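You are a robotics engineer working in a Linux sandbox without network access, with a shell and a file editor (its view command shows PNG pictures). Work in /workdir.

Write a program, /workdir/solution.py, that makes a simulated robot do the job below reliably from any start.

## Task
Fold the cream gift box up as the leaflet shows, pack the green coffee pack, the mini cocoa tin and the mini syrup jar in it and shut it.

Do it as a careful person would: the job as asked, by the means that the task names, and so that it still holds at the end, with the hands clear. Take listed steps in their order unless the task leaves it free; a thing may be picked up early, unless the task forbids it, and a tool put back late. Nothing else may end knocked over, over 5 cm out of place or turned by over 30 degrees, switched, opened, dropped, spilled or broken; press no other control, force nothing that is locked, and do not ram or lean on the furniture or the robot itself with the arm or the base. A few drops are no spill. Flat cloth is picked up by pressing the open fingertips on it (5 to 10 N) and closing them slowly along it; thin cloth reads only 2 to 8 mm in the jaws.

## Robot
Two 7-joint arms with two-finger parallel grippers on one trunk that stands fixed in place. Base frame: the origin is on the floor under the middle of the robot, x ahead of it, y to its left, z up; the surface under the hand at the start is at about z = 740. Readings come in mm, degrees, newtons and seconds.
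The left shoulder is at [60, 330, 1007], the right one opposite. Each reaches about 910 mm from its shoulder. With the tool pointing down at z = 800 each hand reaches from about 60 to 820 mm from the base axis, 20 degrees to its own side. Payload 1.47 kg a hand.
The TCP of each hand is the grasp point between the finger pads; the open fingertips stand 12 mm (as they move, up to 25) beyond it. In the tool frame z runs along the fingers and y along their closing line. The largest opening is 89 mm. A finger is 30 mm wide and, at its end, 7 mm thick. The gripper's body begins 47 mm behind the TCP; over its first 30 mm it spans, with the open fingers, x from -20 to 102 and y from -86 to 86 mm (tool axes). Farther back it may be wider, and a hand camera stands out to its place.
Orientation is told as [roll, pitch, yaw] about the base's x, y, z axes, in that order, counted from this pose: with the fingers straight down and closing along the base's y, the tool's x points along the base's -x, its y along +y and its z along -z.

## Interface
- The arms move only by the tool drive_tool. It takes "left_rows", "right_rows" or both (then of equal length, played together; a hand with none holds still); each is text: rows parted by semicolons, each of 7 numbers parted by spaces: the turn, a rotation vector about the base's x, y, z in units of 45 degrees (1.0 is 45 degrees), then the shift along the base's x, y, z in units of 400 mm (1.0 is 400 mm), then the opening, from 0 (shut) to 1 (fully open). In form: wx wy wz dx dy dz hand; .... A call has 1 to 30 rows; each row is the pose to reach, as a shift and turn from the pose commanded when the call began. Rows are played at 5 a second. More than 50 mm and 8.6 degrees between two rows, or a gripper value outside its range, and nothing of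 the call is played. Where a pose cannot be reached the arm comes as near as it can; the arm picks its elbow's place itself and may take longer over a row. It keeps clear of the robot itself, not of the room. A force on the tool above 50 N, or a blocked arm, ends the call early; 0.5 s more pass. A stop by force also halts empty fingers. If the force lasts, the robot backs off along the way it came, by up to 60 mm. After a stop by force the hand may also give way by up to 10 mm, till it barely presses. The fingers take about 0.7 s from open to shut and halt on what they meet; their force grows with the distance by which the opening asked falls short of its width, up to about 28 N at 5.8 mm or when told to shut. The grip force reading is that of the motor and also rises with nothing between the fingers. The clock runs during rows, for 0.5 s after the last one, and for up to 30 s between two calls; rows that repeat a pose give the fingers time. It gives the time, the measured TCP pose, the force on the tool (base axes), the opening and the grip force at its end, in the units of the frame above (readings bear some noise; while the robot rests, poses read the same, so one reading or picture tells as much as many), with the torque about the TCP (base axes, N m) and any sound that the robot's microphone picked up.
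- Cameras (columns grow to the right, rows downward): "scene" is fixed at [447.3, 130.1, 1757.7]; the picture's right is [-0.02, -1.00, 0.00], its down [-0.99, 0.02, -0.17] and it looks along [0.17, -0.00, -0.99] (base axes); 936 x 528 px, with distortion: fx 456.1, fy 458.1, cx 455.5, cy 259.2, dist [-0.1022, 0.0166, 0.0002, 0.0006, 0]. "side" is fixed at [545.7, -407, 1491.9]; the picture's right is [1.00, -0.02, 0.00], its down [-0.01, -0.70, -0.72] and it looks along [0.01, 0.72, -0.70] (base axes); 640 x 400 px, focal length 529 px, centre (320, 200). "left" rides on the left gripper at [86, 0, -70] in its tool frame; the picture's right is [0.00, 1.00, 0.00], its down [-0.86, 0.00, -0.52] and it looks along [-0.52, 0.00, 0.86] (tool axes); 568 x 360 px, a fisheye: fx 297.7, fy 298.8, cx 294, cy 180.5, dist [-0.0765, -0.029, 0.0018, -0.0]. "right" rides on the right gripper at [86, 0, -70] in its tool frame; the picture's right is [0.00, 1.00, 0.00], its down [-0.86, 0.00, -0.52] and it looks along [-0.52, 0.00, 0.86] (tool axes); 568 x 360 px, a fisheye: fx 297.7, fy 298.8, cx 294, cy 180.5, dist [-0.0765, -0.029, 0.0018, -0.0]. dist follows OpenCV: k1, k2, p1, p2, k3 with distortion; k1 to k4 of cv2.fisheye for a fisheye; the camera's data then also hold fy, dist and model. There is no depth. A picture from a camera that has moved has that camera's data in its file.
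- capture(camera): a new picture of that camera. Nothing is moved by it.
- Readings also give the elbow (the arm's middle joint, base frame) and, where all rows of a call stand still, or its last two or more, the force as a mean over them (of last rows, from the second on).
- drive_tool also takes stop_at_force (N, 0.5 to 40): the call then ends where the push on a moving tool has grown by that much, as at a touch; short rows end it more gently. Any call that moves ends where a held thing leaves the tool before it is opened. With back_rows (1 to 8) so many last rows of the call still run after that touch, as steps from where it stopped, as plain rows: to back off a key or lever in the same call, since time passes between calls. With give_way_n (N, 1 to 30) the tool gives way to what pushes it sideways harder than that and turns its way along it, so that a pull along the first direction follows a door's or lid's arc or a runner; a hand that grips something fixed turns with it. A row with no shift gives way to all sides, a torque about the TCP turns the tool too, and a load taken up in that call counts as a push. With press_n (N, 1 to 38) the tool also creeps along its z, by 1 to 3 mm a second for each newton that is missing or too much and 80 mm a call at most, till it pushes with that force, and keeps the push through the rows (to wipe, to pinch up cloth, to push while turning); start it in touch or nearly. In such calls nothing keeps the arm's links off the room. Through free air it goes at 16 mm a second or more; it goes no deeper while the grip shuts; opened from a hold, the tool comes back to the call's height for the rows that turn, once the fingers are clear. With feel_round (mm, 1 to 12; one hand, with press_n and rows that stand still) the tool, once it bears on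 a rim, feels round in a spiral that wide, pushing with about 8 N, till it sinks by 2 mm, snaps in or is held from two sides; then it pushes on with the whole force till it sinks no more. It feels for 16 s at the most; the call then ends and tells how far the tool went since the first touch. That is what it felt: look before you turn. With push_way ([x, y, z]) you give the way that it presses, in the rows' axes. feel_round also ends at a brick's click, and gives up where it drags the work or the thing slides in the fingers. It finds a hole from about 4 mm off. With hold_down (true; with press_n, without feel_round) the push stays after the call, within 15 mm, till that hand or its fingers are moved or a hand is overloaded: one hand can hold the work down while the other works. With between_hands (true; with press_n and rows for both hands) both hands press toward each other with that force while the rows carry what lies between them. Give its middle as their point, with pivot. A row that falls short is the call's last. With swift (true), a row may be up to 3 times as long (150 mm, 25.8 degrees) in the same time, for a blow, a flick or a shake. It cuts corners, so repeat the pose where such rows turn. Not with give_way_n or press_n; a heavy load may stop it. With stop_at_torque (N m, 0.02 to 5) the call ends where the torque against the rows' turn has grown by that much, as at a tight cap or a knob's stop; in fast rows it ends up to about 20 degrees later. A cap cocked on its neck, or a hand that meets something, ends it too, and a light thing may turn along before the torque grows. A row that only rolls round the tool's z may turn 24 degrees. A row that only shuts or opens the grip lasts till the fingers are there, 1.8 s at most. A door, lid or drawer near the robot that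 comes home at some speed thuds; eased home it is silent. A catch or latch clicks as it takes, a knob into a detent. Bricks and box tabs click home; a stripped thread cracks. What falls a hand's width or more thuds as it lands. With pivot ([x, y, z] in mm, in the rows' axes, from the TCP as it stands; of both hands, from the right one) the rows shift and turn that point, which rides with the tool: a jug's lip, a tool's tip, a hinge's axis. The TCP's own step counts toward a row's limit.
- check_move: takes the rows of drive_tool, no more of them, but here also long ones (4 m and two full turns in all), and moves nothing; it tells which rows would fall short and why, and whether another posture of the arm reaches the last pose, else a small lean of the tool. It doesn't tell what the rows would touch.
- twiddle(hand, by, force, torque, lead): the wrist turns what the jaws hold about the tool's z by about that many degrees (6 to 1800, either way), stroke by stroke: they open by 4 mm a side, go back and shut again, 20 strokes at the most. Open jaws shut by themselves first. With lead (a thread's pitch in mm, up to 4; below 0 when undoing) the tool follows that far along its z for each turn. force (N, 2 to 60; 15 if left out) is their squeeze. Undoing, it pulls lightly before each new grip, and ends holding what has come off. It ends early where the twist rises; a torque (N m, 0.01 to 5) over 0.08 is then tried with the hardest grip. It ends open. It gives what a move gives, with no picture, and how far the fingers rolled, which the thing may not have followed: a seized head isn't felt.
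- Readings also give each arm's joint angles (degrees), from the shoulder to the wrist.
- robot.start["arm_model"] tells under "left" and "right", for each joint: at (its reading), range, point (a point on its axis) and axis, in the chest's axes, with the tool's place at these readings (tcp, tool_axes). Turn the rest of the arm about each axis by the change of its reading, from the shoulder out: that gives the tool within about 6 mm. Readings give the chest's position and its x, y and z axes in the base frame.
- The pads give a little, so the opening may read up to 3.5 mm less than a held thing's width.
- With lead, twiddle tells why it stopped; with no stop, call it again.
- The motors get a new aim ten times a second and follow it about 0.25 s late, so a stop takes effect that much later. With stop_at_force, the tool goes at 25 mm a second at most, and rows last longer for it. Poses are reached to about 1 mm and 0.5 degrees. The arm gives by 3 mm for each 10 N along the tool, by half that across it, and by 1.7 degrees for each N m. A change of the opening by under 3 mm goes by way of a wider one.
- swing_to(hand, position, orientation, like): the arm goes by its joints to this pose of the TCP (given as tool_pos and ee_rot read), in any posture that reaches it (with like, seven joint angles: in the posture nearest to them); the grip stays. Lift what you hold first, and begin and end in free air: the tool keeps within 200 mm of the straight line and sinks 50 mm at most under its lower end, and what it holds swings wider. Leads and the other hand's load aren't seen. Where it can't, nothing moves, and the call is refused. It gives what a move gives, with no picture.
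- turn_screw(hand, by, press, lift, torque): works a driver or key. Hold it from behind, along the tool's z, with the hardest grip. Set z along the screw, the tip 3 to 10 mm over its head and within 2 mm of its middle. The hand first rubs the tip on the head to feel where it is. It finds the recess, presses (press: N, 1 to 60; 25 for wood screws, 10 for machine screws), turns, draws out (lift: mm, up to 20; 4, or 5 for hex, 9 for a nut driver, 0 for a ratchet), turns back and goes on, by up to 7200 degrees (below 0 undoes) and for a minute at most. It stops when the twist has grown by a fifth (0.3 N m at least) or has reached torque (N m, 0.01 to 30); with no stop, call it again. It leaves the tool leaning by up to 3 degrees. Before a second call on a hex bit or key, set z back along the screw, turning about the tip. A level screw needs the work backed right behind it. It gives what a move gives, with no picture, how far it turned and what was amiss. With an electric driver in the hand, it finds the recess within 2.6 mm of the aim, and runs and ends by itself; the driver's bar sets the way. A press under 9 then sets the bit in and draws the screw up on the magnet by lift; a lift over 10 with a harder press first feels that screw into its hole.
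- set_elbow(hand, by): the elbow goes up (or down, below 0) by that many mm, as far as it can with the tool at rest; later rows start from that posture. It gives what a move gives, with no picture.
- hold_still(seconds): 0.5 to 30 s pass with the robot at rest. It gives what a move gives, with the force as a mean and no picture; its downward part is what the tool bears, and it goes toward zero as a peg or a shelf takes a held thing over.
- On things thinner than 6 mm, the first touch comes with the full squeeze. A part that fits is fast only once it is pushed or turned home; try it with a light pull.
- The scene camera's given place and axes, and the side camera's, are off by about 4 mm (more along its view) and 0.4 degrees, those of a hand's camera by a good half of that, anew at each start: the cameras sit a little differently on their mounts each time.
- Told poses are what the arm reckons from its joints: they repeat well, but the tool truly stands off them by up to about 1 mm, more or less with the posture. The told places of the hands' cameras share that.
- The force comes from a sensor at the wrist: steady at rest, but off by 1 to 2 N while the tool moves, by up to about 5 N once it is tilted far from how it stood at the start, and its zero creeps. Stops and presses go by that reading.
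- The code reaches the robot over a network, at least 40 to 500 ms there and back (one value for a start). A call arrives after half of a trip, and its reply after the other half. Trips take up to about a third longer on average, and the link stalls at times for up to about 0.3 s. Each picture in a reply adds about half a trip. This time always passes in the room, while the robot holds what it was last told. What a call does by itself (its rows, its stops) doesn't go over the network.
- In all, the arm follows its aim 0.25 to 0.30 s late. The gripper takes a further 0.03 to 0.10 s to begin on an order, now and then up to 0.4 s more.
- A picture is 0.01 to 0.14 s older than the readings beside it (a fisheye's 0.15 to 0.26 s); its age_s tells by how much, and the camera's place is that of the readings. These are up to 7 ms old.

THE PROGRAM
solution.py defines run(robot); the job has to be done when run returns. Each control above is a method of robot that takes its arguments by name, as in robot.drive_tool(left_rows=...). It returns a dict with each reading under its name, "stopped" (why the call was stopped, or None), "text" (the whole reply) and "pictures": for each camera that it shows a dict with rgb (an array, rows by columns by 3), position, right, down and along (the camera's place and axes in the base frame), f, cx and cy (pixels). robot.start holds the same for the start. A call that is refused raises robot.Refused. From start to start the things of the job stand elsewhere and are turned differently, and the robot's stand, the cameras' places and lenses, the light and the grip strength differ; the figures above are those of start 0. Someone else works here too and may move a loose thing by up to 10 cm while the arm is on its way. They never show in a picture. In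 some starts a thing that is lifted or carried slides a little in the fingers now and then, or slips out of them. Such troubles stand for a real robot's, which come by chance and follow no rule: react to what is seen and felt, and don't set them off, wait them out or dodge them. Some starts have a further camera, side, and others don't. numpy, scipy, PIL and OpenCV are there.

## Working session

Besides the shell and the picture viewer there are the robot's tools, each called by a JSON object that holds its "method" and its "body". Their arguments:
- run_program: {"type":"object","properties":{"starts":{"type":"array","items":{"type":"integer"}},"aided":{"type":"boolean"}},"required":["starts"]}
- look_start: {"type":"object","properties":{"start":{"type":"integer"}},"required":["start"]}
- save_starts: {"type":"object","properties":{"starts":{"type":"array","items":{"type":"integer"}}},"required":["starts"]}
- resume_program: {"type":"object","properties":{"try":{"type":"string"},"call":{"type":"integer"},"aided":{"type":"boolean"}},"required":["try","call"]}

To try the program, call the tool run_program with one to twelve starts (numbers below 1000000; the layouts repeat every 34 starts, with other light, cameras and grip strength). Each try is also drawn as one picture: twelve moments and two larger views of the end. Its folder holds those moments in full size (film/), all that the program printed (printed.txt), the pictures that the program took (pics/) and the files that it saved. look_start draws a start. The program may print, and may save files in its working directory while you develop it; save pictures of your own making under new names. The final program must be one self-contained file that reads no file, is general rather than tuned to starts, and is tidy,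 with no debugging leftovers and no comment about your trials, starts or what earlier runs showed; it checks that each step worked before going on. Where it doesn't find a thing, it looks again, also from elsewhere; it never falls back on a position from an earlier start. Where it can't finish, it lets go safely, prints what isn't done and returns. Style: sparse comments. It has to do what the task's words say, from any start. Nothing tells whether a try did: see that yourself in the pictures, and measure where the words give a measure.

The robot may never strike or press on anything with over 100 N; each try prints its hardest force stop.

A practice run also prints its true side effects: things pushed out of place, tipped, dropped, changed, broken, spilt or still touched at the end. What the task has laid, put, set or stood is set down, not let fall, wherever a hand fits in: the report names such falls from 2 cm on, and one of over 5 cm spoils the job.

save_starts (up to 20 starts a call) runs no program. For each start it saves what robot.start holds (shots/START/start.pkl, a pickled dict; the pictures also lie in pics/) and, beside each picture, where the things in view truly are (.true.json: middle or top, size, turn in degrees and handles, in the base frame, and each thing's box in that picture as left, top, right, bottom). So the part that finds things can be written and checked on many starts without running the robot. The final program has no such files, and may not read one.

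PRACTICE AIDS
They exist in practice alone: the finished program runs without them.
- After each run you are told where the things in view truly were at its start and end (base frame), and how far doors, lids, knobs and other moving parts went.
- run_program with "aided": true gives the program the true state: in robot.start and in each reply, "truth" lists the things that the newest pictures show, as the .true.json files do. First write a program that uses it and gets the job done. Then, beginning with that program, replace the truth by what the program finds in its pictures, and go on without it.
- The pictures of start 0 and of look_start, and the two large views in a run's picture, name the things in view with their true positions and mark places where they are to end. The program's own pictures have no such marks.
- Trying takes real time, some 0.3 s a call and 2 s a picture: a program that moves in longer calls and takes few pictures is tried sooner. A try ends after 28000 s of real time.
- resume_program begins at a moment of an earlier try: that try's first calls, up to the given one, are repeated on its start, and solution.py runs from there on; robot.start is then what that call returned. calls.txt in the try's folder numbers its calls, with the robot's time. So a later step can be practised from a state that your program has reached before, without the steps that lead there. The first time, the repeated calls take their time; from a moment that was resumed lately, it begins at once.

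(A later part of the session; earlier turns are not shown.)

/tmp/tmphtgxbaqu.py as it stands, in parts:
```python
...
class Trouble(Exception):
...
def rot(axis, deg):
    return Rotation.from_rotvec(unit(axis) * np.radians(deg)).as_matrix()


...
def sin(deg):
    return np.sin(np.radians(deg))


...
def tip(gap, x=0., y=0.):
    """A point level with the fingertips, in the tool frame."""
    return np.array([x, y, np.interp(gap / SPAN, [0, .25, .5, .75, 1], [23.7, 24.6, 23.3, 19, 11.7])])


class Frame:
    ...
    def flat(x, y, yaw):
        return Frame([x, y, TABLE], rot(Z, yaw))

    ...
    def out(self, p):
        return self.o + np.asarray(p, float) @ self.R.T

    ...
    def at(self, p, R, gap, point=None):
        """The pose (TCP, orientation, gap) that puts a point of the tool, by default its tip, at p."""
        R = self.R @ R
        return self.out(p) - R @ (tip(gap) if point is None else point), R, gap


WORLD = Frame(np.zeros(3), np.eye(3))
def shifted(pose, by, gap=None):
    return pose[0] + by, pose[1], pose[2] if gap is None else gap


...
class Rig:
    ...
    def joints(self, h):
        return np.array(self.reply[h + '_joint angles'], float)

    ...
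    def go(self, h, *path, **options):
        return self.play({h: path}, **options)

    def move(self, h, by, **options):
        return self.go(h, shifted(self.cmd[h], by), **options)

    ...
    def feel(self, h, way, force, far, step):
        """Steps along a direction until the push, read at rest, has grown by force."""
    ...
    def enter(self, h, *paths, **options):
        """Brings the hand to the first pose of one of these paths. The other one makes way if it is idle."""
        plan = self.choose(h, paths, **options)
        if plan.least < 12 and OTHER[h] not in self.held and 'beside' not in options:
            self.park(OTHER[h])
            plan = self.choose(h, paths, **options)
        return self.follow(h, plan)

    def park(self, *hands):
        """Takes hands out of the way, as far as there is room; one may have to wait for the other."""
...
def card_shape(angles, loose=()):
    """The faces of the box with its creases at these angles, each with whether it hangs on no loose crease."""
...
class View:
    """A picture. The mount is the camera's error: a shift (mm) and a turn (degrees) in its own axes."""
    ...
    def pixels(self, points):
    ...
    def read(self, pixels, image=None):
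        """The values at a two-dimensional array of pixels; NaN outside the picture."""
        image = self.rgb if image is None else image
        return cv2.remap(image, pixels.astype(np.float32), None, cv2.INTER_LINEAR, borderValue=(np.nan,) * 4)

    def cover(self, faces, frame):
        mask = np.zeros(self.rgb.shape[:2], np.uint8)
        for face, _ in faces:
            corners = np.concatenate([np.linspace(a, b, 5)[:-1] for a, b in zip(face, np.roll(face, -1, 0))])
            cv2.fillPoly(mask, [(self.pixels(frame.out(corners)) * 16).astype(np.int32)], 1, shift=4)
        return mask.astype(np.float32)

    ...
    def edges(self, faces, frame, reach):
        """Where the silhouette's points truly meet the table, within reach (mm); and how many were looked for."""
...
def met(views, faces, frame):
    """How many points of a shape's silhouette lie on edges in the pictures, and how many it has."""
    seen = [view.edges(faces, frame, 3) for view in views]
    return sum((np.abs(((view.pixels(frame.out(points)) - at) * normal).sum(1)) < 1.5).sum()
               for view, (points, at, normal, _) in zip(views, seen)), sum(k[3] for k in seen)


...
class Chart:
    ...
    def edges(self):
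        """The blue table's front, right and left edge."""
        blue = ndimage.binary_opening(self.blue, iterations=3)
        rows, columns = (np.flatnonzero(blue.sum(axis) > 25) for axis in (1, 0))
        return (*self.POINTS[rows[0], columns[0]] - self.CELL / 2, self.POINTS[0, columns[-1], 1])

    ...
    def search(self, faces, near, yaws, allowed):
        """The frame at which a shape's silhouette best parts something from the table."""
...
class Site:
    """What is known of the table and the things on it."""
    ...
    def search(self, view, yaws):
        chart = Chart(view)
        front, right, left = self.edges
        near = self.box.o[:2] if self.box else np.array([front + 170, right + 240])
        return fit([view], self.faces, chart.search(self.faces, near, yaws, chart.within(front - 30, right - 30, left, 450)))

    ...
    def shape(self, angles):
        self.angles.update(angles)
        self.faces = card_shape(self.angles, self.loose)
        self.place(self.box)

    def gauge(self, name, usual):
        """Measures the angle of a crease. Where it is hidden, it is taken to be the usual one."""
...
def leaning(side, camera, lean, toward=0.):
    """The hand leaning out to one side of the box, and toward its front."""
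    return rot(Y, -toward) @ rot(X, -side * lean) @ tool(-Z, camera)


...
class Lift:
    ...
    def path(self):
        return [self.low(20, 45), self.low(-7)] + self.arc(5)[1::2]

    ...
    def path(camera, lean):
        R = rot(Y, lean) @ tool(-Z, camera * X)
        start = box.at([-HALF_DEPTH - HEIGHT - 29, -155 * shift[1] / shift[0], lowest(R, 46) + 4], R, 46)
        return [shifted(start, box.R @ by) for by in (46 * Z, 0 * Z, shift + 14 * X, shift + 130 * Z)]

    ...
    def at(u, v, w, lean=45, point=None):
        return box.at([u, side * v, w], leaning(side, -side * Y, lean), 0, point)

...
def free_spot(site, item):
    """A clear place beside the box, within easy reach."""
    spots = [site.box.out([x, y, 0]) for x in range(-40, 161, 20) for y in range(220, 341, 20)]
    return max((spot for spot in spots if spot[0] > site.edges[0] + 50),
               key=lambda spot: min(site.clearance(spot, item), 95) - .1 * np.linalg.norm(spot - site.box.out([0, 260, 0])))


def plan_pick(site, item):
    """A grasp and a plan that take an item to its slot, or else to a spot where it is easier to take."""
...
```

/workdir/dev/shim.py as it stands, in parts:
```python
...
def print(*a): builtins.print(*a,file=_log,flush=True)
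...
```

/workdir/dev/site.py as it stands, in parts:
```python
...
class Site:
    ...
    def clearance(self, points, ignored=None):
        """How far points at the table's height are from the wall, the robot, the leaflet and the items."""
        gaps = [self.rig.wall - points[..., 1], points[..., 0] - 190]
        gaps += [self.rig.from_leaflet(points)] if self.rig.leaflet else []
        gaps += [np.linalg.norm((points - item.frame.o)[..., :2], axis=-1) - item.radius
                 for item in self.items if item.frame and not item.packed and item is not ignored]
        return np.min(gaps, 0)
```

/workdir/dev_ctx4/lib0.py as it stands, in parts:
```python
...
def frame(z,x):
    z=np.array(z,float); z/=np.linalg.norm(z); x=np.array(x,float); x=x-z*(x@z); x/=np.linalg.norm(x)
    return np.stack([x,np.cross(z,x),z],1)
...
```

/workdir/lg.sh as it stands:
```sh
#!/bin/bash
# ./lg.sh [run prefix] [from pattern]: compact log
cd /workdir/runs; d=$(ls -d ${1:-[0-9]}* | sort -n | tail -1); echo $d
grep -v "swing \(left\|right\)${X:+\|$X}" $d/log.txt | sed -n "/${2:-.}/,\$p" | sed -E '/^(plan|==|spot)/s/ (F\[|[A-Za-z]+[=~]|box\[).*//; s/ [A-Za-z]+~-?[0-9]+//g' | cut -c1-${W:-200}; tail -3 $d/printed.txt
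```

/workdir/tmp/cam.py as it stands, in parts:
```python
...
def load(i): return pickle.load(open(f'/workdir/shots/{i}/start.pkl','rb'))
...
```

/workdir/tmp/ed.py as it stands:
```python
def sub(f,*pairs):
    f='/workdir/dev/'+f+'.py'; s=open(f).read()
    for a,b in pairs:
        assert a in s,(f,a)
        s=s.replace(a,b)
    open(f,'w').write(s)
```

View /workdir/tmp/a.png

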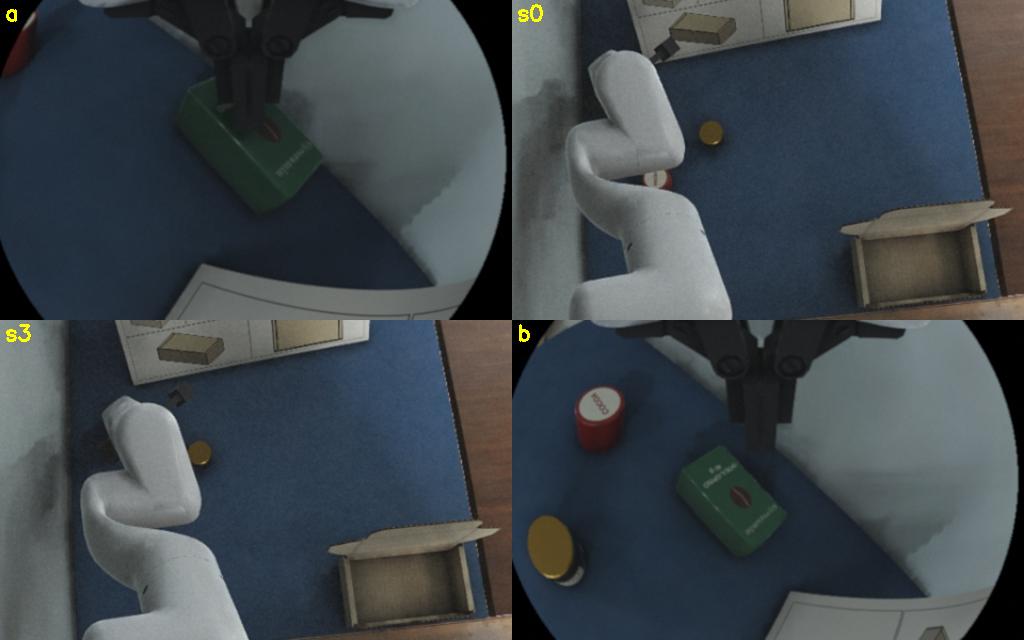

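```bash
cd /workdir && python3 - <<'E'
import sys; sys.path.insert(0,'tmp')
from ed import sub
sub('packing',
("""        room = site.clearance(Frame.flat(*item.frame.o[:2], heading).out(points), item).min()
""","""        frame = Frame.flat(*item.frame.o[:2], heading)
        knuckles = frame.out([(-50 * sin(lean), y * (width / 2 + 55), 0) for y in (-1, 1)])
        room = min(site.clearance(frame.out(points), item).min(), site.rig.wall - knuckles[:, 1].max())
"""),
("""    if not options:
        raise Trouble('there is no room to take the ' + item.name)
    return max(options, key=lambda option: option[0])[1:]
""","""    return max((option for option in options if option[1].least >= 2), key=lambda option: option[0], default=[0])[1:]


def draw_out(site, item):
    \"\"\"Drags an item that there is no room to grasp into the open, with the shut fingertips on its top.\"\"\"
    rig, start, goal = site.rig, item.frame.o, free_spot(site, item)
    shift = max((70 * rot(Z, angle) @ X for angle in range(0, 360, 15)), key=lambda shift: (
        min(site.clearance(start + np.outer([.5, 1], shift), item).min(), 70) - .3 * np.linalg.norm(start + shift - goal)))
    paths = []
    for lean, heading, camera in itertools.product((25, 40, 55), (10, 35, 70), (X, -Y)):
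        R = rot(Z, heading) @ leaning(1, camera, 0, lean)
        top = WORLD.at(start - .06 * shift + (item.size[2] + 8) * Z, R, 0, tip(0, -15 * camera[0]))
        paths.append([shifted(top, by) for by in (70 * Z, 0, shift, shift + 70 * Z)])
    rig.go('left', rig.enter('left', *paths, enough=12).path[1], step=12, touch=8)
    if rig.feel('left', -Z, 3.5, 12, 1):
        rig.move('left', shift, step=6)
        item.frame = Frame(start + shift, item.frame.R)
    rig.move('left', 70 * Z)
    rig.park('left')
"""),
("""        plan, (heading, lean, width), spot = plan_pick(site, item)
""","""        choice = plan_pick(site, item)
        if not choice:
            draw_out(site, item)
            continue
        plan, (heading, lean, width), spot = choice
"""))
E
grep -n "def spot" -A16 dev/site.py | tail -20; grep -h "^spot" runs/06[45]_*/log.txt | awk '{print $2, $(NF>20?0:0)}' >/dev/null; for r in runs/06[45]_*; do echo -n "$(basename $r): "; sed -n '/^== pack the coffee/,$p' $r/log.txt | grep "^spot" | sed -E 's/^spot (...)[a-z ]+\[[^]]*\] +-?[0-9]+ ([0-9.]+).*/\1\2/' | tr '\n' ' '; echo; done; X='plan' W=190 ./lg.sh 065_start113 | head -120
```

```text
77-            if not item.packed:
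78-                self.spot(item, view)
79-
80:    def spot(self, item, view):
81-        """Looks for an item on the table in one picture, and notes its place if it is there."""
82-        high, low = Chart(view, item.size[2] - 4), Chart(view)
83-        near = high.spot(item, high.within(*self.edges, 520) & ~high.shadow(self.faces, self.box))
84-        if near is None:
85-            return False
86-        yaws = [0] if item.round else range(0, 180, 10)
87-        frame = low.search(item.faces, near, yaws, np.linalg.norm(low.POINTS - near, axis=2) < 25)
88-        frame, share = fit([view], item.faces, frame, 6)
89-        note(self.rig, 'spot %s %s %.0f %.2f' % (item.name, frame.o[:2], frame.yaw, share))
90-        if share > .4:
91-            item.frame = frame
92-        return share > .4
93-
94-    def find(self, item):
95-        """Finds an item on the table, looking from several places if need be."""
96-        if self.spot(item, self.look('scene')):
064_start12: cof0.76 cof0.51 coc1.00 coc1.00 syr1.00 syr0.52 
064_start13: cof0.93 cof0.51 coc1.00 coc1.00 syr0.87 syr0.58 
064_start22: cof1.00 cof0.71 coc1.00 coc0.98 syr0.95 syr0.53 
064_start6: cof0.94 cof0.70 cof0.25 cof0.95 cof0.71 coc0.99 coc0.71 coc1.00 coc0.90 syr0.63 syr0.40 
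065_start102: cof0.96 cof0.57 coc0.99 coc1.00 coc1.00 coc1.00 syr0.72 syr0.56 
065_start107: cof0.45 cof0.75 coc1.00 coc1.00 syr0.73 syr0.61 
065_start109: cof0.83 cof0.57 coc1.00 coc1.00 syr0.85 syr0.60 
065_start113: cof0.93 cof0.74 coc1.00 coc1.00 syr0.82 syr0.48 syr0.82 syr0.48 
065_start122: cof0.98 cof0.46 coc1.00 coc0.98 syr0.90 syr0.69 
065_start123: cof0.36 cof0.63 cof0.47 cof0.18 cof0.20 cof0.59 cof0.18 cof0.27 cof0.55 cof0.12 cof0.21 cof0.54 
065_start133: cof0.98 cof0.78 coc0.91 coc0.67 coc0.84 coc0.75 syr0.67 syr0.60 
065_start134: cof0.88 cof0.72 coc1.00 coc0.74 syr0.90 syr0.45 
065_start113
== find the box c0 t0 
spot coffee pack [597.6 376.3] 96 0.91 c4 t8 
spot cocoa tin [370.6 334.3] -4 1.00 c4 t8 
spot syrup jar [472.5 386.2] 13 0.82 c4 t8 
survey [61.5 61.7 69.4] [-0.8  0.9  6.8 -0.3  0.2 -0. ] [ 1.  -2.   3.7  0.  -0.1 -0.1] c10 t24  box[490, 14, 741] -128 t0
spot coffee pack [601.4 378. ] 96 0.89 c10 t24 
spot cocoa tin [376.3 336.1] -1 1.00 c10 t24 
spot syrup jar [477.2 387.5] 12 0.84 c10 t24 
spot coffee pack [599.9 376.4] 93 1.00 c10 t24 
spot cocoa tin [375.2 334.8] -6 1.00 c10 t24 
spot syrup jar [476.3 386.1] 7 0.83 c10 t24 
spot coffee pack [600.3 377.3] 96 0.91 c10 t24 
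spot cocoa tin [376.1 334.9] 3 0.86 c10 t24 
spot syrup jar [477.7 387.2] 1 0.94 c10 t24 
== raise the front wall c10 t24 
locate [489.1  12.1] -128.0 share 0.43/0.43 c14 t32  box[490, 14, 741] -128 t0
locate [489.2  12.2] -128.0 share 0.44/0.45 c24 t42  box[490, 14, 741] -128 t0
level 1.4 L c29 t48 F[0.2 0.6 3.9] gap26.5/0.1  box[490, 14, 741] -128 t0
edge at 3.5 L c34 t54 F[ 4.5  6.4 -0.3] gap26.0/0.1  box[490, 14, 741] -128 t0
lifted L c37 t65 F[ 0.5  0.1 -0.3] gap26.5/0.1 F=59 box[489, 14, 741] -127 t0
locate [488.1  11.9] -127.5 share 0.58/0.57 c45 t79 F=59 box[489, 13, 742] -127 t0
gauge front 59 (62/6) c47 t79 F=59 box[489, 13, 742] -127 t0
== raise the back wall c47 t79
locate [488.1  11.9] -127.5 share 0.58/0.57 c49 t79 F=59 box[489, 13, 742] -127 t0
gauge front 59 (63/6) c51 t79 F=59 box[489, 13, 742] -127 t0
spot coffee pack [601.4 378. ] 96 0.91 c52 t79
spot cocoa tin [376.3 336. ] -1 0.98 c52 t79
spot syrup jar [477.2 387.5] 15 0.81 c52 t79
locate [487.8  12. ] -127.7 share 0.39/0.37 c55 t90 F=59 box[489, 13, 742] -127 t0
   ! call 57 stopped in row 5 (right hand): the held thing left the tool; the commanded pose is now the {}
resync 0.5 R c57 t97 F[0.3 0.1 0.2] gap9.7/0.1 F=64 box[484, 9, 742] -128 t0
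   ! call 58 stopped in row 2 (right hand): the held thing left the tool; the commanded pose is now the {}
resync 0.6 R c58 t99 F[ 0.2 -0.2  0.1] gap12.7/0.0 F=62 box[483, 7, 742] -128 t0
take front wall R c60 t106 F[ 0.5 -0.3  2.7] gap2.8/5.4 F=74 box[489, 11, 741] -128 t0
locate [464.2 -34.2] 0.3 share 0.76/0.76 c67 t123 F=58 box[464, -33, 742] 0 t0
gauge front 54 (70/14) c69 t123 F=58 box[464, -33, 742] 0 t0
spot coffee pack [601.4 378. ] 97 0.96 c70 t123
spot cocoa tin [376.3 335.9] -2 0.99 c70 t123
spot syrup jar [477.2 387.5] 18 0.84 c70 t123
locate [464.2 -34.2] 0.3 share 0.76/0.76 c73 t129 F=58 box[464, -33, 742] 0 t0
take front wall R c76 t137 F[ 1.9  0.6 -0.2] gap2.8/24.8 F=60 box[464, -32, 742] 0 t0
locate [457.4 -34.3] 0.1 share 0.58/0.58 c81 t142 F=90 box[457, -33, 742] 0 t0
tipped R c91 t160 F[ 1.4 -0.8 -0.3] gap3.2/25.0 F=50 B=39 box[470, -33, 775] 0 t40
pushed L c100 t179 F[ 8.2  3.5 22. ] gap0.0/22.4 F=44 B=140 lid=3 tuck=-4 Lbe=-5 box[456, -32, 741] 1 t0
gauge back 65 (44/10) c104 t185 F=90 B=67 box[458, -33, 742] 0 t0
== turn in the left ears c104 t185
locate [458.8 -33.7] 0.6 share 0.46/0.32 c106 t185 F=90 B=67 box[458, -33, 742] 0 t0
rear L c110 t198 F[0.4 0.6 0.1] gap0.0/22.4 F=90 B=63 Lbe=153 box[458, -34, 742] 0 t0
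front L c112 t204 F[1.8 0.9 0.5] gap0.0/23.2 F=90 B=60 Lfe=152 Lbe=78 box[458, -34, 742] 0 t0
risen L c117 t216 F[0.6 1.5 0.4] gap0.0/22.0 F=58 Lfe=86 Lbe=86 Lo=83 Lt=8 Li=7 box[458, -33, 742] 0 t0
gauge left wall 38 (114/22) c121 t220 F=89 B=61 Lfe=84 Lo=36 box[459, -34, 742] 0 t0
== turn in the right ears c121 t220
take front wall L c126 t235 F[0.7 0.5 0.2] gap2.8/25.0 F=90 B=61 Lfe=84 Lbe=78 Lo=36 box[458, -34, 741] 0 t0
locate [458.5 -34.5] 0.2 share 0.58/0.56 c130 t238 F=90 B=61 Lfe=84 Lbe=78 Lo=36 box[458, -34, 742] 0 t0
rear R c134 t253 F[-1.4  0.3 -0.5] gap0.0/22.9 F=90 B=62 Lfe=84 Lbe=78 Lo=36 Rbe=151 box[459, -33, 742] 1 t0
front R c136 t259 F[-0.8 -0.1 -0.7] gap0.0/21.8 F=90 Lfe=84 Lbe=78 Lo=36 Rfe=151 Rbe=77 box[458, -33, 742] 0 t0
risen R c141 t271 F[-1.  -0.8 -0.7] gap0.0/22.1 F=58 Lfe=78 Lbe=78 Lo=36 Rfe=85 Rbe=85 Ro=82 Rt=8 Ri=7 box[459, -33, 742] 1 t0
gauge right wall 36 (13/9) c145 t275 F=90 B=62 Lfe=84 Lbe=78 Lo=35 Rfe=84 Ro=34 box[459, -33, 741] 0 t0
== lock the left wall c145 t275
locate [459.  -32.7] 0.1 share 0.57/0.58 c147 t275 F=90 B=62 Lfe=84 Lbe=78 Lo=35 Rfe=84 Ro=34 box[459, -33, 741] 0 t0
take pair of ears R c151 t287 F[1.  0.1 0.1] gap3.2/25.1 F=90 Lfe=84 Lbe=78 Lo=35 Rfe=91 Rbe=91 Ro=34 box[459, -33, 742] 0 t0
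ears R c166 t303 F[2.9 1.6 5.6] gap3.2/25.2 F=91 Lfe=86 Lbe=78 Lo=34 Rfe=90 Rbe=89 Ro=30 box[457, -33, 741] 0 t0
gauge back 78 (176/0) c168 t303 F=91 Lfe=86 Lbe=78 Lo=34 Rfe=90 Rbe=89 Ro=30 box[457, -33, 741] 0 t0
gauge back 69 (28/3) c172 t308 F=90 Lfe=83 Lbe=78 Lo=34 Rfe=78 Rbe=77 Ro=17 box[459, -33, 742] 0 t0
locate [457.8 -32.9] -0.3 share 0.48/0.49 c174 t308 F=90 Lfe=83 Lbe=78 Lo=34 Rfe=78 Rbe=77 Ro=18 box[459, -33, 742] 0 t0
take pair of ears R c178 t317 F[ 1.1 -0.1 -0.1] gap3.2/24.8 F=90 Lfe=84 Lbe=78 Lo=34 Rfe=91 Rbe=90 Ro=27 box[459, -33, 742] 0 t0
ears R c192 t332 F[2.6 1.3 5.5] gap3.2/25.5 F=91 Lfe=85 Lbe=79 Lo=29 Rfe=90 Rbe=89 Ro=27 box[457, -34, 742] 0 t0
gauge back 78 (170/1) c194 t332 F=91 Lfe=85 Lbe=79 Lo=29 Rfe=90 Rbe=89 Ro=27 box[457, -34, 742] 0 t0
gauge back 69 (68/3) c198 t336 F=89 Lfe=82 Lbe=78 Lo=29 Rfe=78 Rbe=77 Ro=19 box[458, -33, 742] 0 t0
locate [458.  -26.4] 0.0 share 0.46/0.43 c200 t336 F=90 Lfe=82 Lbe=78 Lo=29 Rfe=78 Rbe=77 Ro=19 box[458, -33, 742] 0 t0
take pair of ears R c204 t346 F[ 1.8 -2.1 -0.1] gap3.6/25.6 F=90 Lfe=82 Lbe=78 Lo=29 Rfe=96 Rbe=96 Ro=27 box[459, -32, 741] 1 t0
ears R c218 t362 F[3.  0.9 5.4] gap3.2/25.9 F=91 Lfe=84 Lbe=78 Lo=27 Rfe=90 Rbe=90 Ro=27 box[457, -33, 741] 1 t0
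gauge back 78 (158/0) c220 t362 F=91 Lfe=84 Lbe=78 Lo=27 Rfe=90 Rbe=90 Ro=27 box[457, -33, 741] 1 t0
gauge back 69 (43/2) c224 t366 F=90 Lfe=82 Lbe=78 Lo=29 Rfe=78 Rbe=77 Ro=17 box[458, -33, 741] 0 t0
Trouble in the step "lock the left wall": the back wall could not be drawn upright
== lock the left wall c233 t387
locate [470.  -24.5] 0.3 share 0.48/0.50 c235 t387 Lfe=78 Lbe=78 Lo=30 Rfe=77 Ro=28 box[469, -30, 741] 0 t0
gauge front 54 (42/40) c237 t387 Lfe=78 Lbe=78 Lo=30 Rfe=77 Ro=28 box[469, -30, 741] 0 t0
spot coffee pack [601.4 377.9] 96 0.96 c238 t387
spot cocoa tin [376.2 336. ] -5 0.99 c238 t387
spot syrup jar [477.2 387.4] 15 0.82 c238 t387
locate [470.  -24.5] 0.3 share 0.51/0.49 c243 t395 F=43 B=66 Lfe=78 Lo=30 Rfe=77 Rbe=77 Ro=28 box[469, -30, 741] 0 t0
take front wall R c248 t406 F[ 2.6  1.3 -0.3] gap2.8/25.1 F=57 B=64 Lfe=78 Lo=30 Rfe=77 Rbe=77 Ro=28 box[482, -28, 742] 1 t0
locate [472.6 -25.7] 0.3 share 0.27/0.25 c257 t417 F=89 B=64 Lfe=80 Rfe=78 Rbe=77 Ro=21 box[472, -37, 742] 0 t0
take front wall L c262 t429 F[-0.3 -2.3  1.2] gap2.8/24.8 F=89 Lfe=78 Lbe=78 Lo=18 Rfe=79 Rbe=77 Ro=21 box[471, -36, 742] 0 t0
locate [472.  -21.1] -0.2 share 0.37/0.31 c266 t432 F=89 B=64 Lfe=78 Lbe=78 Lo=21 Rfe=80 Rbe=77 Ro=25 box[472, -35, 742] 0 t1
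   ! call 270 stopped in row 3 (right hand): the force on the tool changed by as much as was asked; the  {}
resync 12.6 R c270 t447 F[ 0.6 -0.3  1.3] gap30.0/0.1 F=89 Lfe=78 Lbe=78 Lo=23 Rfe=81 Rbe=74 Ro=27 box[473, -34, 742] 1 t0
Trouble in the step "lock the left wall": a move was stopped: stopped in row 3 (right hand): the force on the tool changed by as much as was asked; the commanded pose now lies on the row's l
== lock the left wall c279 t468
locate [484.8 -25.2] -0.3 share 0.45/0.47 c281 t468 Lfe=78 Lbe=78 Lo=30 Rfe=77 Ro=28 box[484, -31, 741] 0 t0
gauge front 54 (41/40) c283 t468 Lfe=78 Lbe=78 Lo=30 Rfe=77 Ro=28 box[484, -31, 741] 0 t0
spot coffee pack [601.5 378. ] 96 0.95 c284 t468
spot cocoa tin [376.2 336. ] -7 1.00 c284 t468
spot syrup jar [477.1 387.5] 14 0.82 c284 t468
locate [484.8 -25.2] -0.3 share 0.45/0.46 c287 t474 F=43 B=65 Lfe=78 Lo=30 Rfe=77 Rbe=74 Ro=28 box[484, -31, 741] 0 t0
take front wall R c292 t485 F[ 2.4  1.2 -0.5] gap2.8/25.0 F=58 B=63 Lfe=78 Lo=30 Rfe=77 Rbe=74 Ro=28 box[496, -31, 742] 0 t0
locate [474.3 -30.1] 0.6 share 0.27/0.11 c301 t496 F=89 B=63 Lfe=79 Rfe=78 Rbe=74 Ro=22 box[473, -39, 741] 0 t0
take front wall L c306 t508 F[0.  0.5 0.9] gap3.2/25.1 F=89 Lfe=81 Lbe=78 Lo=25 Rfe=80 Rbe=74 Ro=22 box[473, -39, 741] 0 t0
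locate [472.4 -30.8] -0.6 share 0.42/0.41 c310 t511 F=89 B=63 Lfe=81 Lbe=78 Lo=28 Rfe=80 Rbe=74 Ro=24 box[474, -38, 742] 1 t1
take pair of ears R c316 t528 F[ 1.2 -2.6 -0.2] gap4.1/26.0 F=89 Lfe=82 Lbe=78 Lo=29 Rfe=97 Rbe=96 Ro=27 box[474, -37, 742] 1 t0
ears R c329 t542 F[2.7 1.9 6.1] gap3.2/25.2 F=91 Lfe=85 Lbe=78 Lo=29 Rfe=89 Rbe=89 Ro=27 box[473, -39, 742] 0 t0
gauge back 78 (49/1) c331 t542 F=91 Lfe=85 Lbe=78 Lo=29 Rfe=89 Rbe=89 Ro=27 box[473, -39, 742] 0 t0
gauge back 69 (36/2) c335 t546 F=89 Lfe=82 Lbe=78 Lo=29 Rfe=78 Rbe=77 Ro=19 box[474, -38, 742] 1 t0
locate [473.2 -31.7] -0.3 share 0.44/0.48 c337 t546 F=89 Lfe=82 Lbe=78 Lo=29 Rfe=78 Rbe=77 Ro=19 box[474, -38, 742] 1 t0
take pair of ears R c341 t556 F[ 1.5 -2.4  0.2] gap4.1/25.3 F=89 Lfe=82 Lbe=78 Lo=29 Rfe=97 Rbe=96 Ro=27 box[474, -38, 742] 1 t0
ears R c356 t572 F[3.1 1.  5.1] gap3.2/25.1 F=91 Lfe=84 Lbe=78 Lo=26 Rfe=90 Rbe=90 Ro=27 box[473, -39, 742] 0 t0
gauge back 81 (45/1) c358 t572 F=91 Lfe=84 Lbe=78 Lo=26 Rfe=90 Rbe=90 Ro=27 box[473, -39, 742] 0 t0
locate [473.1 -29.1] 0.1 share 0.52/0.51 c362 t576 F=91 B=88 Lfe=84 Rfe=90 Rbe=90 Ro=27 box[473, -39, 741] 0 t0
gauge front 90 (68/3) c364 t576 F=91 B=88 Lfe=84 Rfe=90 Rbe=90 Ro=27 box[473, -39, 741] 0 t0
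down L c369 t595 F[-0.5 -3.4  5.8] gap36.8/2.2 Lfe=89 Lbe=89 Lo=89 Lt=98 Li=61 Rfe=90 Rbe=90 Ro=27 box[474, -39, 741] -1 t0
squeezed L c371 t600 F[ 0.2 -5.1  5.6] gap9.7/17.0 Lfe=90 Lbe=90 Lo=90 Lt=78 Li=103 Rfe=87 Rbe=87 Ro=27 box[473, -34, 741] -1 t0
   ! call 373  {'heard': 'click'}
drawn L c377 t607 F[-0.2 -3.8 12.7] gap9.7/7.4 Lfe=89 Lbe=89 Lo=90 Lt=86 Li=94 Rfe=88 Rbe=88 Ro=27 box[473, -34, 741] 0 t0
let go L c380 t613 F[0.2 0.5 1.1] gap0.0/22.5 Lfe=89 Lbe=89 Lo=89 Lt=86 Li=93 Rfe=89 Rbe=89 Ro=28 box[472, -38, 742] 0 t0
rim at 47.6 L c390 t623 F[-1.   1.  19.6] gap0.0/22.4 Lfe=90 Lbe=90 Lo=90 Lt=86 Li=93 Rfe=90 Rbe=90 Ro=28 box[472, -39, 741] 0 t0
== lock the right wall c391 t625
locate [471.7 -39.3] -0.1 share 0.52/0.52 c393 t625 Lfe=89 Lo=89 Lt=87 Li=92 Rfe=90 Rbe=90 Ro=28 box[472, -39, 741] 0 t0
take side wall L c396 t632 F[ 0.  -0.7  0.8] gap9.7/27.7 Lfe=89 Lbe=89 Lo=90 Lt=87 Li=94 Rfe=90 Rbe=90 Ro=28 box[472, -39, 742] 0 t0
```

```bash
cd /workdir && ls runs/065_start113/pics | grep png | tr '\n' ' ' | cut -c1-1500; echo; sed -n '/def gauge/,/return self.angles/p' dev/site.py; python3 - <<'E'
import json
for r in open('/workdir/runs/065_start113/joints.txt'):
    j=json.loads(r)
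    if j[0] in range(149,168): print(j[0],j[8],j[11],j[12])
E
```

```text
000_left.png 000_right.png 000_scene.png 000_side.png 005_scene.png 010_left.png 013_left.png 017_scene.png 018_left.png 028_scene.png 029_left.png 055_scene.png 056_left.png 057_scene.png 058_left.png 059_scene.png 060_left.png 061_scene.png 062_left.png 063_scene.png 066_scene.png 067_left.png 082_scene.png 083_left.png 084_scene.png 085_left.png 086_scene.png 088_scene.png 089_left.png 096_left.png 097_scene.png 098_left.png 124_scene.png 125_left.png 126_scene.png 127_left.png 143_scene.png 144_left.png 153_scene.png 154_left.png 170_scene.png 171_left.png 172_scene.png 173_left.png 194_scene.png 195_left.png 198_scene.png 199_left.png 200_scene.png 201_left.png 221_scene.png 222_left.png 225_scene.png 226_left.png 227_scene.png 228_left.png 248_scene.png 249_left.png 252_scene.png 253_left.png 264_scene.png 265_left.png 266_scene.png 267_left.png 268_scene.png 272_scene.png 273_left.png 286_left.png 287_scene.png 288_left.png 296_scene.png 297_left.png 312_scene.png 313_left.png 314_scene.png 315_left.png 316_scene.png 318_scene.png 319_left.png 331_left.png 332_scene.png 333_left.png 341_scene.png 342_left.png 363_scene.png 364_left.png 367_scene.png 368_left.png 369_scene.png 370_left.png 390_scene.png 391_left.png 394_scene.png 395_left.png 396_scene.png 397_left.png 426_scene.png 427_left.png 434_scene.png 435_left.png 463_scene.png 465_left.png 470_scene.png 471_left.png 488_scene.png 490_left.png 495_scene.png 496_left.png 511_scene.png 513_left.png 520_scene.png 5

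    def gauge(self, name, usual):
        """Measures the angle of a crease. Where it is hidden, it is taken to be the usual one."""
        views, angles = [self.look('scene'), self.look('left')], np.arange(0, usual + 21, 3)
        shapes = [card_shape({**self.angles, name: angle}, [name]) for angle in angles]
        scores = np.array([met(views, [(face, not firm) for face, firm in faces], self.box)[0] for faces in shapes])
        best = np.where(np.abs(angles - usual) > 15, (scores - 8) / 1.3, scores).argmax()
        peak = np.maximum(scores - .7 * scores[best], 0) * (np.abs(angles - angles[best]) < 7)
        self.shape({name: peak @ angles / peak.sum() if scores[best] > 1.4 * np.median(scores) + 8 else usual})
        note(self.rig, 'gauge %s %.0f (%d/%d)' % (name, self.angles[name], scores[best], np.median(scores)))
        return self.angles[name]
149 [462.7, -128.1, 790.7] [1.0, 0.2, 0.1] 30.0
150 [462.3, -122.5, 791.1] [1.3, -0.3, -0.1] 9.7
151 [462.2, -122.5, 791.0] [1.0, 0.1, 0.1] 3.2
152 [462.2, -122.0, 790.9] [-1.6, -1.3, 10.2] 3.2
153 [462.2, -121.1, 790.7] [-3.3, -1.2, 19.4] 3.2
154 [462.0, -120.5, 790.3] [-4.0, -0.9, 26.1] 3.2
155 [461.8, -120.9, 788.9] [-2.8, -1.2, 29.9] 3.2
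156 [461.2, -121.9, 786.9] [-0.2, -0.9, 29.8] 3.2
157 [460.5, -122.0, 784.8] [0.4, -1.1, 29.7] 3.2
158 [459.6, -122.5, 782.0] [0.5, -0.5, 29.7] 3.2
159 [458.5, -123.1, 779.3] [1.3, -0.3, 28.2] 3.2
160 [457.6, -123.0, 776.7] [1.5, -0.3, 27.7] 3.2
161 [457.0, -123.3, 774.1] [1.3, 0.6, 27.4] 3.2
162 [456.3, -123.4, 772.0] [3.2, 1.0, 26.9] 3.2
163 [456.2, -123.3, 771.8] [4.4, 2.4, 17.2] 3.2
164 [455.4, -123.9, 772.1] [4.4, 1.6, 10.0] 3.2
165 [455.2, -124.0, 772.3] [3.2, 1.5, 7.5] 3.2
166 [455.1, -124.0, 772.3] [2.9, 1.6, 5.6] 3.2
```

```bash
cd /workdir && cat > tmp/over.py <<'E'
import sys,json,pickle,glob,cv2,numpy as np,importlib.util,tempfile
_f=tempfile.mktemp('.py'); open(_f,'w').write(''.join(open('/workdir/dev/%s.py'%k).read() for k in 'core eyes site opening folding packing closing main'.split()))
_s=importlib.util.spec_from_file_location('S',_f); S=importlib.util.module_from_spec(_s); _s.loader.exec_module(S); np.set_printoptions(precision=1,suppress=True,linewidth=200); S.note=lambda *a:None
def view(run,name,mounts):
    d=json.load(open(f'/workdir/runs/{run}/pics/{name}.json')); d['rgb']=cv2.imread(f'/workdir/runs/{run}/pics/{name}.png')[...,::-1].copy()
    return S.View(d,np.array(mounts[name.split('_')[1]]))
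def state(run,n): return pickle.load(open(f'/workdir/runs/{run}/state_{n}.pkl','rb'))
def draw(v,shapes,box,crop=None,k=2):
    im=cv2.resize(np.clip(v.rgb*1.4,0,255).astype(np.uint8)[...,::-1].copy(),None,fx=k,fy=k,interpolation=cv2.INTER_CUBIC)
    for faces,col in shapes:
        for f,sure in faces:
            if sure:
                P=np.concatenate([np.linspace(a,b,5)[:-1] for a,b in zip(f,np.roll(f,-1,0))])
                cv2.polylines(im,[((v.pixels(box.out(P))+.5)*k).astype(np.int32)],True,col,1)
    if v.rgb.shape[0]==528:
        c=(v.pixels(box.o)*k).astype(int); im=im[max(c[1]-90*k,0):c[1]+60*k,max(c[0]-120*k,0):c[0]+120*k]
    else: im=im[::-1,::-1]
    return cv2.resize(im,(760,480))
E
cat > tmp/t1.py <<'E'
from over import *
run='065_start113'; d=state(run,145); box=S.Frame(d['box'][0],np.array(d['box'][1])); print(d['angles'])
vs=[view(run,n,d['mounts']) for n in('194_scene','195_left')]
sh=lambda a:[(f,not s) for f,s in S.card_shape({**d['angles'],'back':a},['back'])]
for a in range(66,100,3): print(a,[S.met([v],sh(a),box) for v in vs])
ims=[draw(v,[],box,k=3) for v in vs],[draw(v,[(sh(78)[::2],(0,0,255)),(sh(88)[::2],(0,255,0))],box,k=3) for v in vs]
cv2.imwrite('/workdir/tmp/a.png',np.vstack([np.hstack(i) for i in ims]))
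E
cd tmp && python3 t1.py
```

```text
{'front': 90, 'back': np.float64(65.31372549019608), 'left front ear': 83, 'left back ear': 76, 'left wall': np.float64(38.41981132075472), 'right front ear': 83, 'right back ear': 76, 'right wall': 36}
66 [(np.int64(0), 98), (np.int64(1), 53)]
69 [(np.int64(0), 89), (np.int64(1), 45)]
72 [(np.int64(0), 73), (np.int64(2), 42)]
75 [(np.int64(0), 63), (np.int64(3), 45)]
78 [(np.int64(128), 185), (np.int64(2), 48)]
81 [(np.int64(37), 46), (np.int64(4), 47)]
84 [(np.int64(28), 36), (np.int64(10), 41)]
87 [(np.int64(25), 25), (np.int64(10), 32)]
90 [(np.int64(26), 26), (np.int64(5), 22)]
93 [(np.int64(27), 27), (np.int64(3), 20)]
96 [(np.int64(27), 27), (np.int64(3), 22)]
99 [(np.int64(27), 27), (np.int64(1), 22)]
```

View /workdir/tmp/a.png

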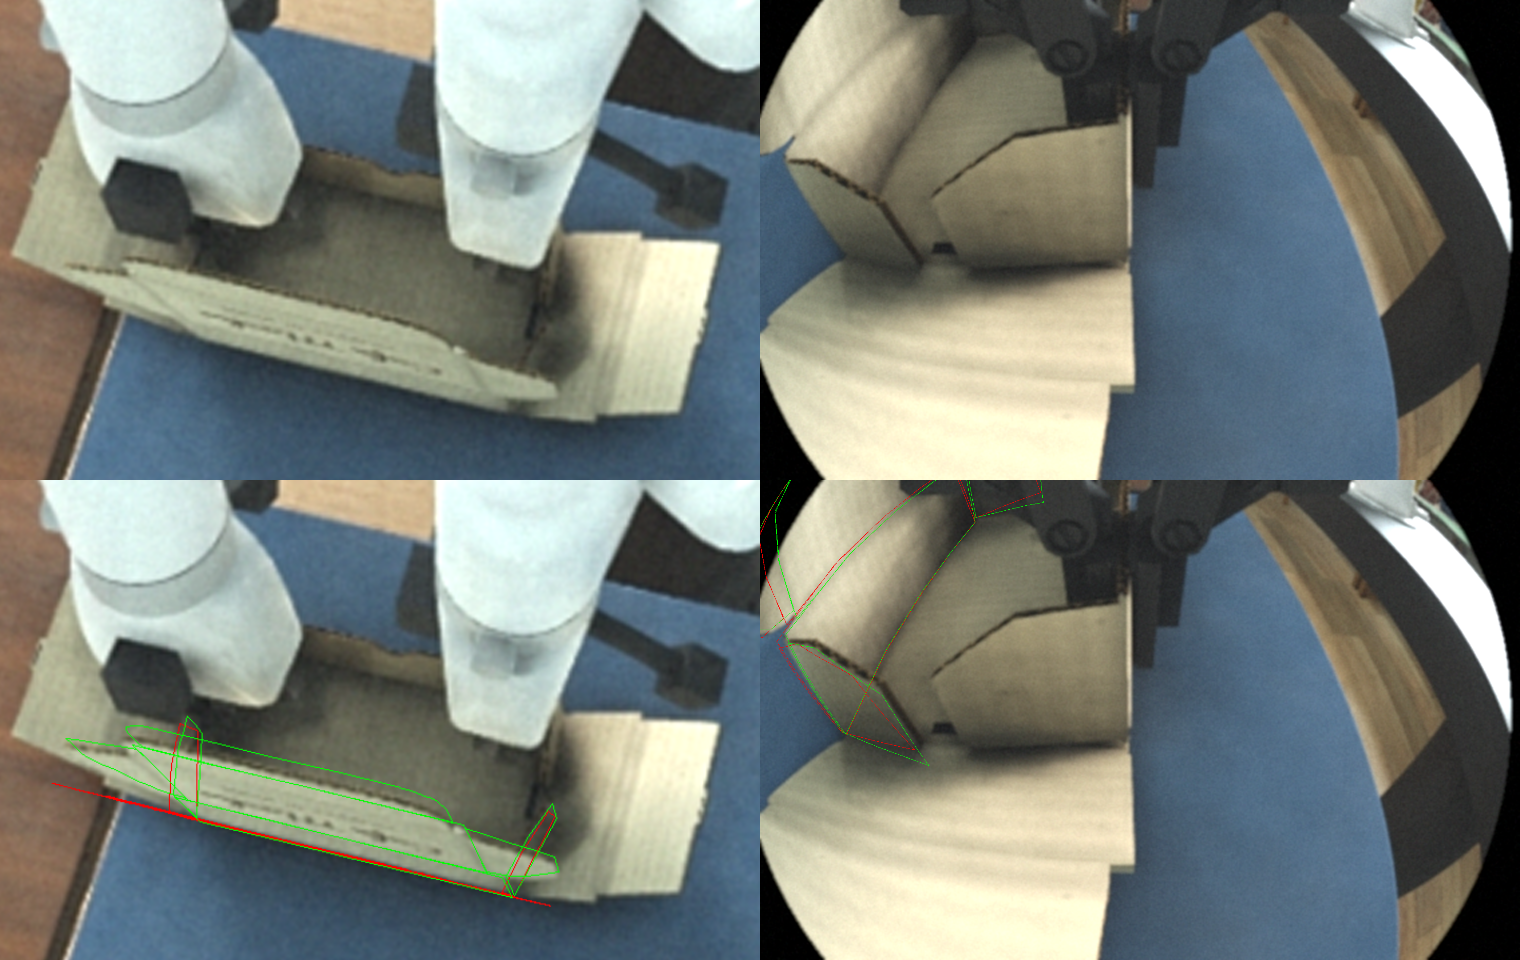

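```bash
cd /workdir && head -5 runs/065_start113/calls.txt | cut -c1-150; grep -c capture runs/065_start113/calls.txt; ls runs/065_start113/pics/*.png | grep -v /000_ | wc -l; python3 - <<'E'
import sys; sys.path.insert(0,'tmp')
from ed import sub
sub('eyes',
('''    """How many points of a shape's silhouette lie on edges in the pictures, and how many it has."""
    seen = [view.edges(faces, frame, 3) for view in views]
    return sum((np.abs(((view.pixels(frame.out(points)) - at) * normal).sum(1)) < 1.5).sum()
               for view, (points, at, normal, _) in zip(views, seen)), sum(k[3] for k in seen)
''','''    """How many points of the silhouette lie on edges that only the trusted faces account for, and how many it has."""
    hits, total = 0, 1
    for view in views:
        points, at, normal, count = view.edges(faces, frame, 3)
        total += count
        if len(points):
            pixels, others = view.pixels(frame.out(points)), view.cover([face for face in faces if not face[1]], frame)
            own = view.read((pixels - 2 * normal)[None], others)[0] < .5
            hits += (own & (np.abs(((pixels - at) * normal).sum(1)) < 1.5)).sum()
    return hits, total
'''))
E
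cat > tmp/regauge.py <<'E'
from over import *
import re,os
def picmap(run):
    calls=[int(l.split()[0].rstrip(':.')) for l in open(f'/workdir/runs/{run}/calls.txt') if 'capture' in l]
    pics=sorted(os.path.basename(p)[:-4] for p in glob.glob(f'/workdir/runs/{run}/pics/*.png') if '/000_' not in p)
    assert len(calls)==len(pics),(len(calls),len(pics))
    return dict(zip(calls,pics))
class R: pass
def f(run):
    pm=picmap(run); out=[]; site=None; B=0
    for l in open(f'/workdir/runs/{run}/log.txt'):
        c=re.search(r' c(\d+) ',l); c=c and int(c.group(1))
        if l.startswith('==') and c:
            d=state(run,c); site=S.Site(R()); site.box=S.Frame(d['box'][0],np.array(d['box'][1])); site.angles=dict(d['angles']); site.loose=d['loose']
        m=re.match(r'locate \[ *(\S+) +(\S+) *\] (\S+) share (\S+)/(\S+)',l)
        if m and max(float(m.group(4)),float(m.group(5)))>.15: site.box=S.Frame.flat(*map(float,m.groups()[:3]))
        m=re.match(r'gauge (.*) (\d+) \((\d+)/(\d+)\)',l)
        if m:
            name=m.group(1); old=int(m.group(2)); k={'front':'F','back':'B','left wall':'Lo','right wall':'Ro','left wing':'Lw','right wing':'Rw'}[name]
            usual={'F':90 if old>75 else 54,'B':86 if old>75 else 68,'Lo':36,'Ro':36}.get(k,92)
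            if k=='B' and 'front' in site.angles: site.angles['front']=90
            if k[-1]=='o': h=name.split()[0]; site.angles.update({h+' front ear':83,h+' back ear':76})
            site.look=lambda cam:view(run,pm[c-(cam=='scene')],d['mounts']); S.note=lambda rig,t:setattr(rig,'t',t)
            a=site.gauge(name,usual); t=re.search(r' %s=(-?\d+)'%k,l)
            out.append('%s %d>%.0f%s/%s'%(k,old,a,site.rig.t.split()[-1],t.group(1) if t else '?'))
    return run[4:]+' '+'  '.join(out)
if __name__=='__main__':
    import multiprocessing as mp
    with mp.Pool(2) as p:
        for r in p.imap(f,[os.path.basename(d) for a in sys.argv[1:] for d in sorted(glob.glob('/workdir/runs/%s*'%a))]): print(r)
E
cd tmp; OMP_NUM_THREADS=1 python3 regauge.py 064 065
```

```text
1 1.0 s drive_tool
2 6.5 s swing_to
3 8.0 s drive_tool
4 8.2 s capture
5 10.6 s drive_tool
127
127
start12 F 57>57(123/61)/?  F 57>57(123/63)/?  F 52>51(53/7)/50  B 68>69(30/7)/68  Lo 41>41(88/43)/36  Ro 36>36(17/11)/38  B 96>85(20/1)/?  F 92>90(3/0)/91  Rw 90>90(20/0)/90  Lw 90>89(10/1)/90
start13 F 57>57(151/52)/57  F 56>56(150/51)/57  F 54>54(3/2)/56  B 66>67(30/7)/66  Lo 38>38(73/29)/35  Ro 36>36(6/3)/36  B 87>87(45/3)/?  F 90>90(0/0)/91  Rw 89>89(15/1)/89  Lw 92>90(10/0)/89
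start22 F 56>56(81/16)/55  F 56>56(81/17)/55  F 52>52(61/8)/52  B 67>69(98/13)/68  Lo 41>41(93/40)/36  Ro 36>36(18/12)/37  B 87>87(44/2)/?  F 93>90(1/0)/91  Rw 90>90(10/0)/89  Lw 92>93(11/0)/89
start6 F 57>57(70/30)/57  F 58>57(69/26)/57  F 48>48(38/1)/49  B 64>68(1/0)/65  Lo 39>39(67/17)/38  Ro 36>36(6/4)/35  B 87>87(51/4)/?  F 95>90(1/0)/91  Rw 90>90(12/1)/90  Lw 92>90(10/0)/90
start102 F 56>56(80/12)/56  F 56>56(80/12)/56  B 66>66(89/15)/66  Lo 37>37(107/32)/35  Ro 36>36(17/13)/36  B 85>85(49/2)/?  F 92>90(0/0)/91  Rw 91>90(11/0)/89  Lw 92>90(11/0)/89
start107 F 57>57(63/5)/56  F 57>57(63/5)/56  B 66>66(96/15)/67  Lo 38>38(84/15)/36  Ro 36>36(16/7)/38  B 86>86(42/3)/?  F 90>90(0/0)/91  Rw 90>90(12/1)/91  Lw 94>93(9/0)/91
start109 F 54>54(64/8)/54  F 54>54(68/8)/54  B 67>68(61/11)/68  Lo 41>41(65/3)/37  Ro 36>36(18/8)/39  B 87>87(50/1)/?  F 90>90(0/1)/91  Rw 90>90(15/2)/91  Lw 93>93(9/0)/91
start113 F 59>58(64/6)/59  F 59>58(64/6)/59  F 54>54(71/15)/58  B 65>68(7/2)/67  Lo 38>39(114/22)/36  Ro 36>36(12/9)/34  B 78>86(6/0)/?  B 69>69(28/2)/?  B 78>86(8/0)/?  B 69>69(65/3)/?  B 78>86(3/0)/?  B 69>69(41/2)/?  F 54>54(42/41)/?  F 54>54(41/41)/?  B 78>78(15/0)/?  B 69>69(36/2)/?  B 81>86(1/0)/?  F 90>91(13/2)/91  Rw 88>89(11/0)/90  Lw 90>90(11/1)/90
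start122 F 57>56(128/11)/57  F 57>57(129/10)/57  B 66>67(56/7)/67  Lo 40>40(111/39)/35  Ro 36>36(4/3)/37  B 85>85(32/2)/?  F 84>90(2/0)/91  Rw 92>92(3/0)/90  Lw 92>92(9/0)/89
start123 F 57>57(95/22)/?  F 57>57(93/22)/?  F 54>54(3/3)/54  B 68>68(3/1)/68  Lo 36>36(123/61)/35  Ro 36>36(10/9)/35  B 87>87(26/3)/?  F 91>90(0/0)/91
start133 F 55>55(125/23)/55  F 55>55(125/23)/55  B 68>69(42/9)/69  Lo 39>40(116/30)/38  Ro 36>36(7/5)/37  B 88>87(43/3)/?  F 95>90(0/0)/91  Rw 92>92(6/0)/91  Lw 91>90(10/1)/91
start134 F 55>56(73/13)/55  F 56>56(73/11)/55  B 66>66(89/7)/66  Lo 36>36(80/41)/35  Ro 36>44(9/0)/35  B 87>87(48/3)/?  F 90>90(4/1)/90  Rw 89>88(13/1)/89  Lw 92>92(7/1)/90
```

```bash
cd /workdir && cat > tmp/t2.py <<'E'
import re,glob,json,numpy as np
for d in sorted(glob.glob('/workdir/runs/06[45]*')):
    J={j[0]:j for j in map(json.loads,open(d+'/joints.txt'))}; L=open(d+'/log.txt').read().split('\n')
    for i,l in enumerate(L):
        if l.startswith('gauge front 9') or l.startswith('gauge front 8'):
            m=re.match(r'locate \[ *(\S+) +(\S+) *\] (\S+) share (\S+)/(\S+) c(\d+) .*box\[(-?\d+), (-?\d+), \d+\] (-?\d+)',L[i-1]); v=list(map(float,m.groups()))
            j=J[max(k for k in J if k<=v[5])]; p=j[8]
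            print(d[-8:],'vision err %.1f %.1f'%(v[0]-v[6],v[1]-v[7]),'pinch: y %.1f x %.1f'%(p[1]-v[7],p[0]-v[6]),j[11],'yaw',v[2],v[8],j[9][2])
E
python3 tmp/t2.py
```

```text
_start12 vision err -0.9 3.0 pinch: y -90.7 x -3.1 [1.1, 1.1, 7.3] yaw -0.3 0.0 -0.2
_start13 vision err -0.4 1.8 pinch: y -89.9 x -2.8 [1.1, 1.4, 5.4] yaw 0.2 0.0 0.2
_start22 vision err -1.8 0.8 pinch: y -90.5 x -2.4 [2.0, 1.1, 5.5] yaw -0.4 0.0 -0.5
4_start6 vision err -3.0 -0.3 pinch: y -90.0 x -5.3 [0.5, 1.1, 7.5] yaw -1.2 -1.0 -0.7
start102 vision err -0.1 0.1 pinch: y -90.0 x -0.9 [-0.1, 0.5, 6.9] yaw -0.4 0.0 -0.1
start107 vision err -0.9 1.0 pinch: y -90.5 x -2.8 [0.5, 0.2, 6.3] yaw -0.3 0.0 0.1
start109 vision err -15.5 9.4 pinch: y -91.6 x -2.1 [1.5, 0.4, 6.0] yaw -3.7 0.0 0.4
start113 vision err 0.1 9.9 pinch: y -90.0 x -2.3 [2.6, 0.6, 5.5] yaw 0.1 0.0 -0.2
start122 vision err -0.9 0.6 pinch: y -90.1 x -4.1 [1.4, 1.4, 7.0] yaw -0.2 0.0 -0.2
start123 vision err 0.3 1.0 pinch: y -89.8 x -2.0 [1.8, 0.8, 7.1] yaw 0.3 0.0 0.3
start133 vision err 0.4 0.6 pinch: y -90.4 x -3.5 [1.5, 0.5, 6.9] yaw -0.9 -1.0 -0.8
start134 vision err 2.0 -0.3 pinch: y -90.7 x -0.4 [0.8, 0.6, 6.6] yaw 0.3 0.0 -0.1
```

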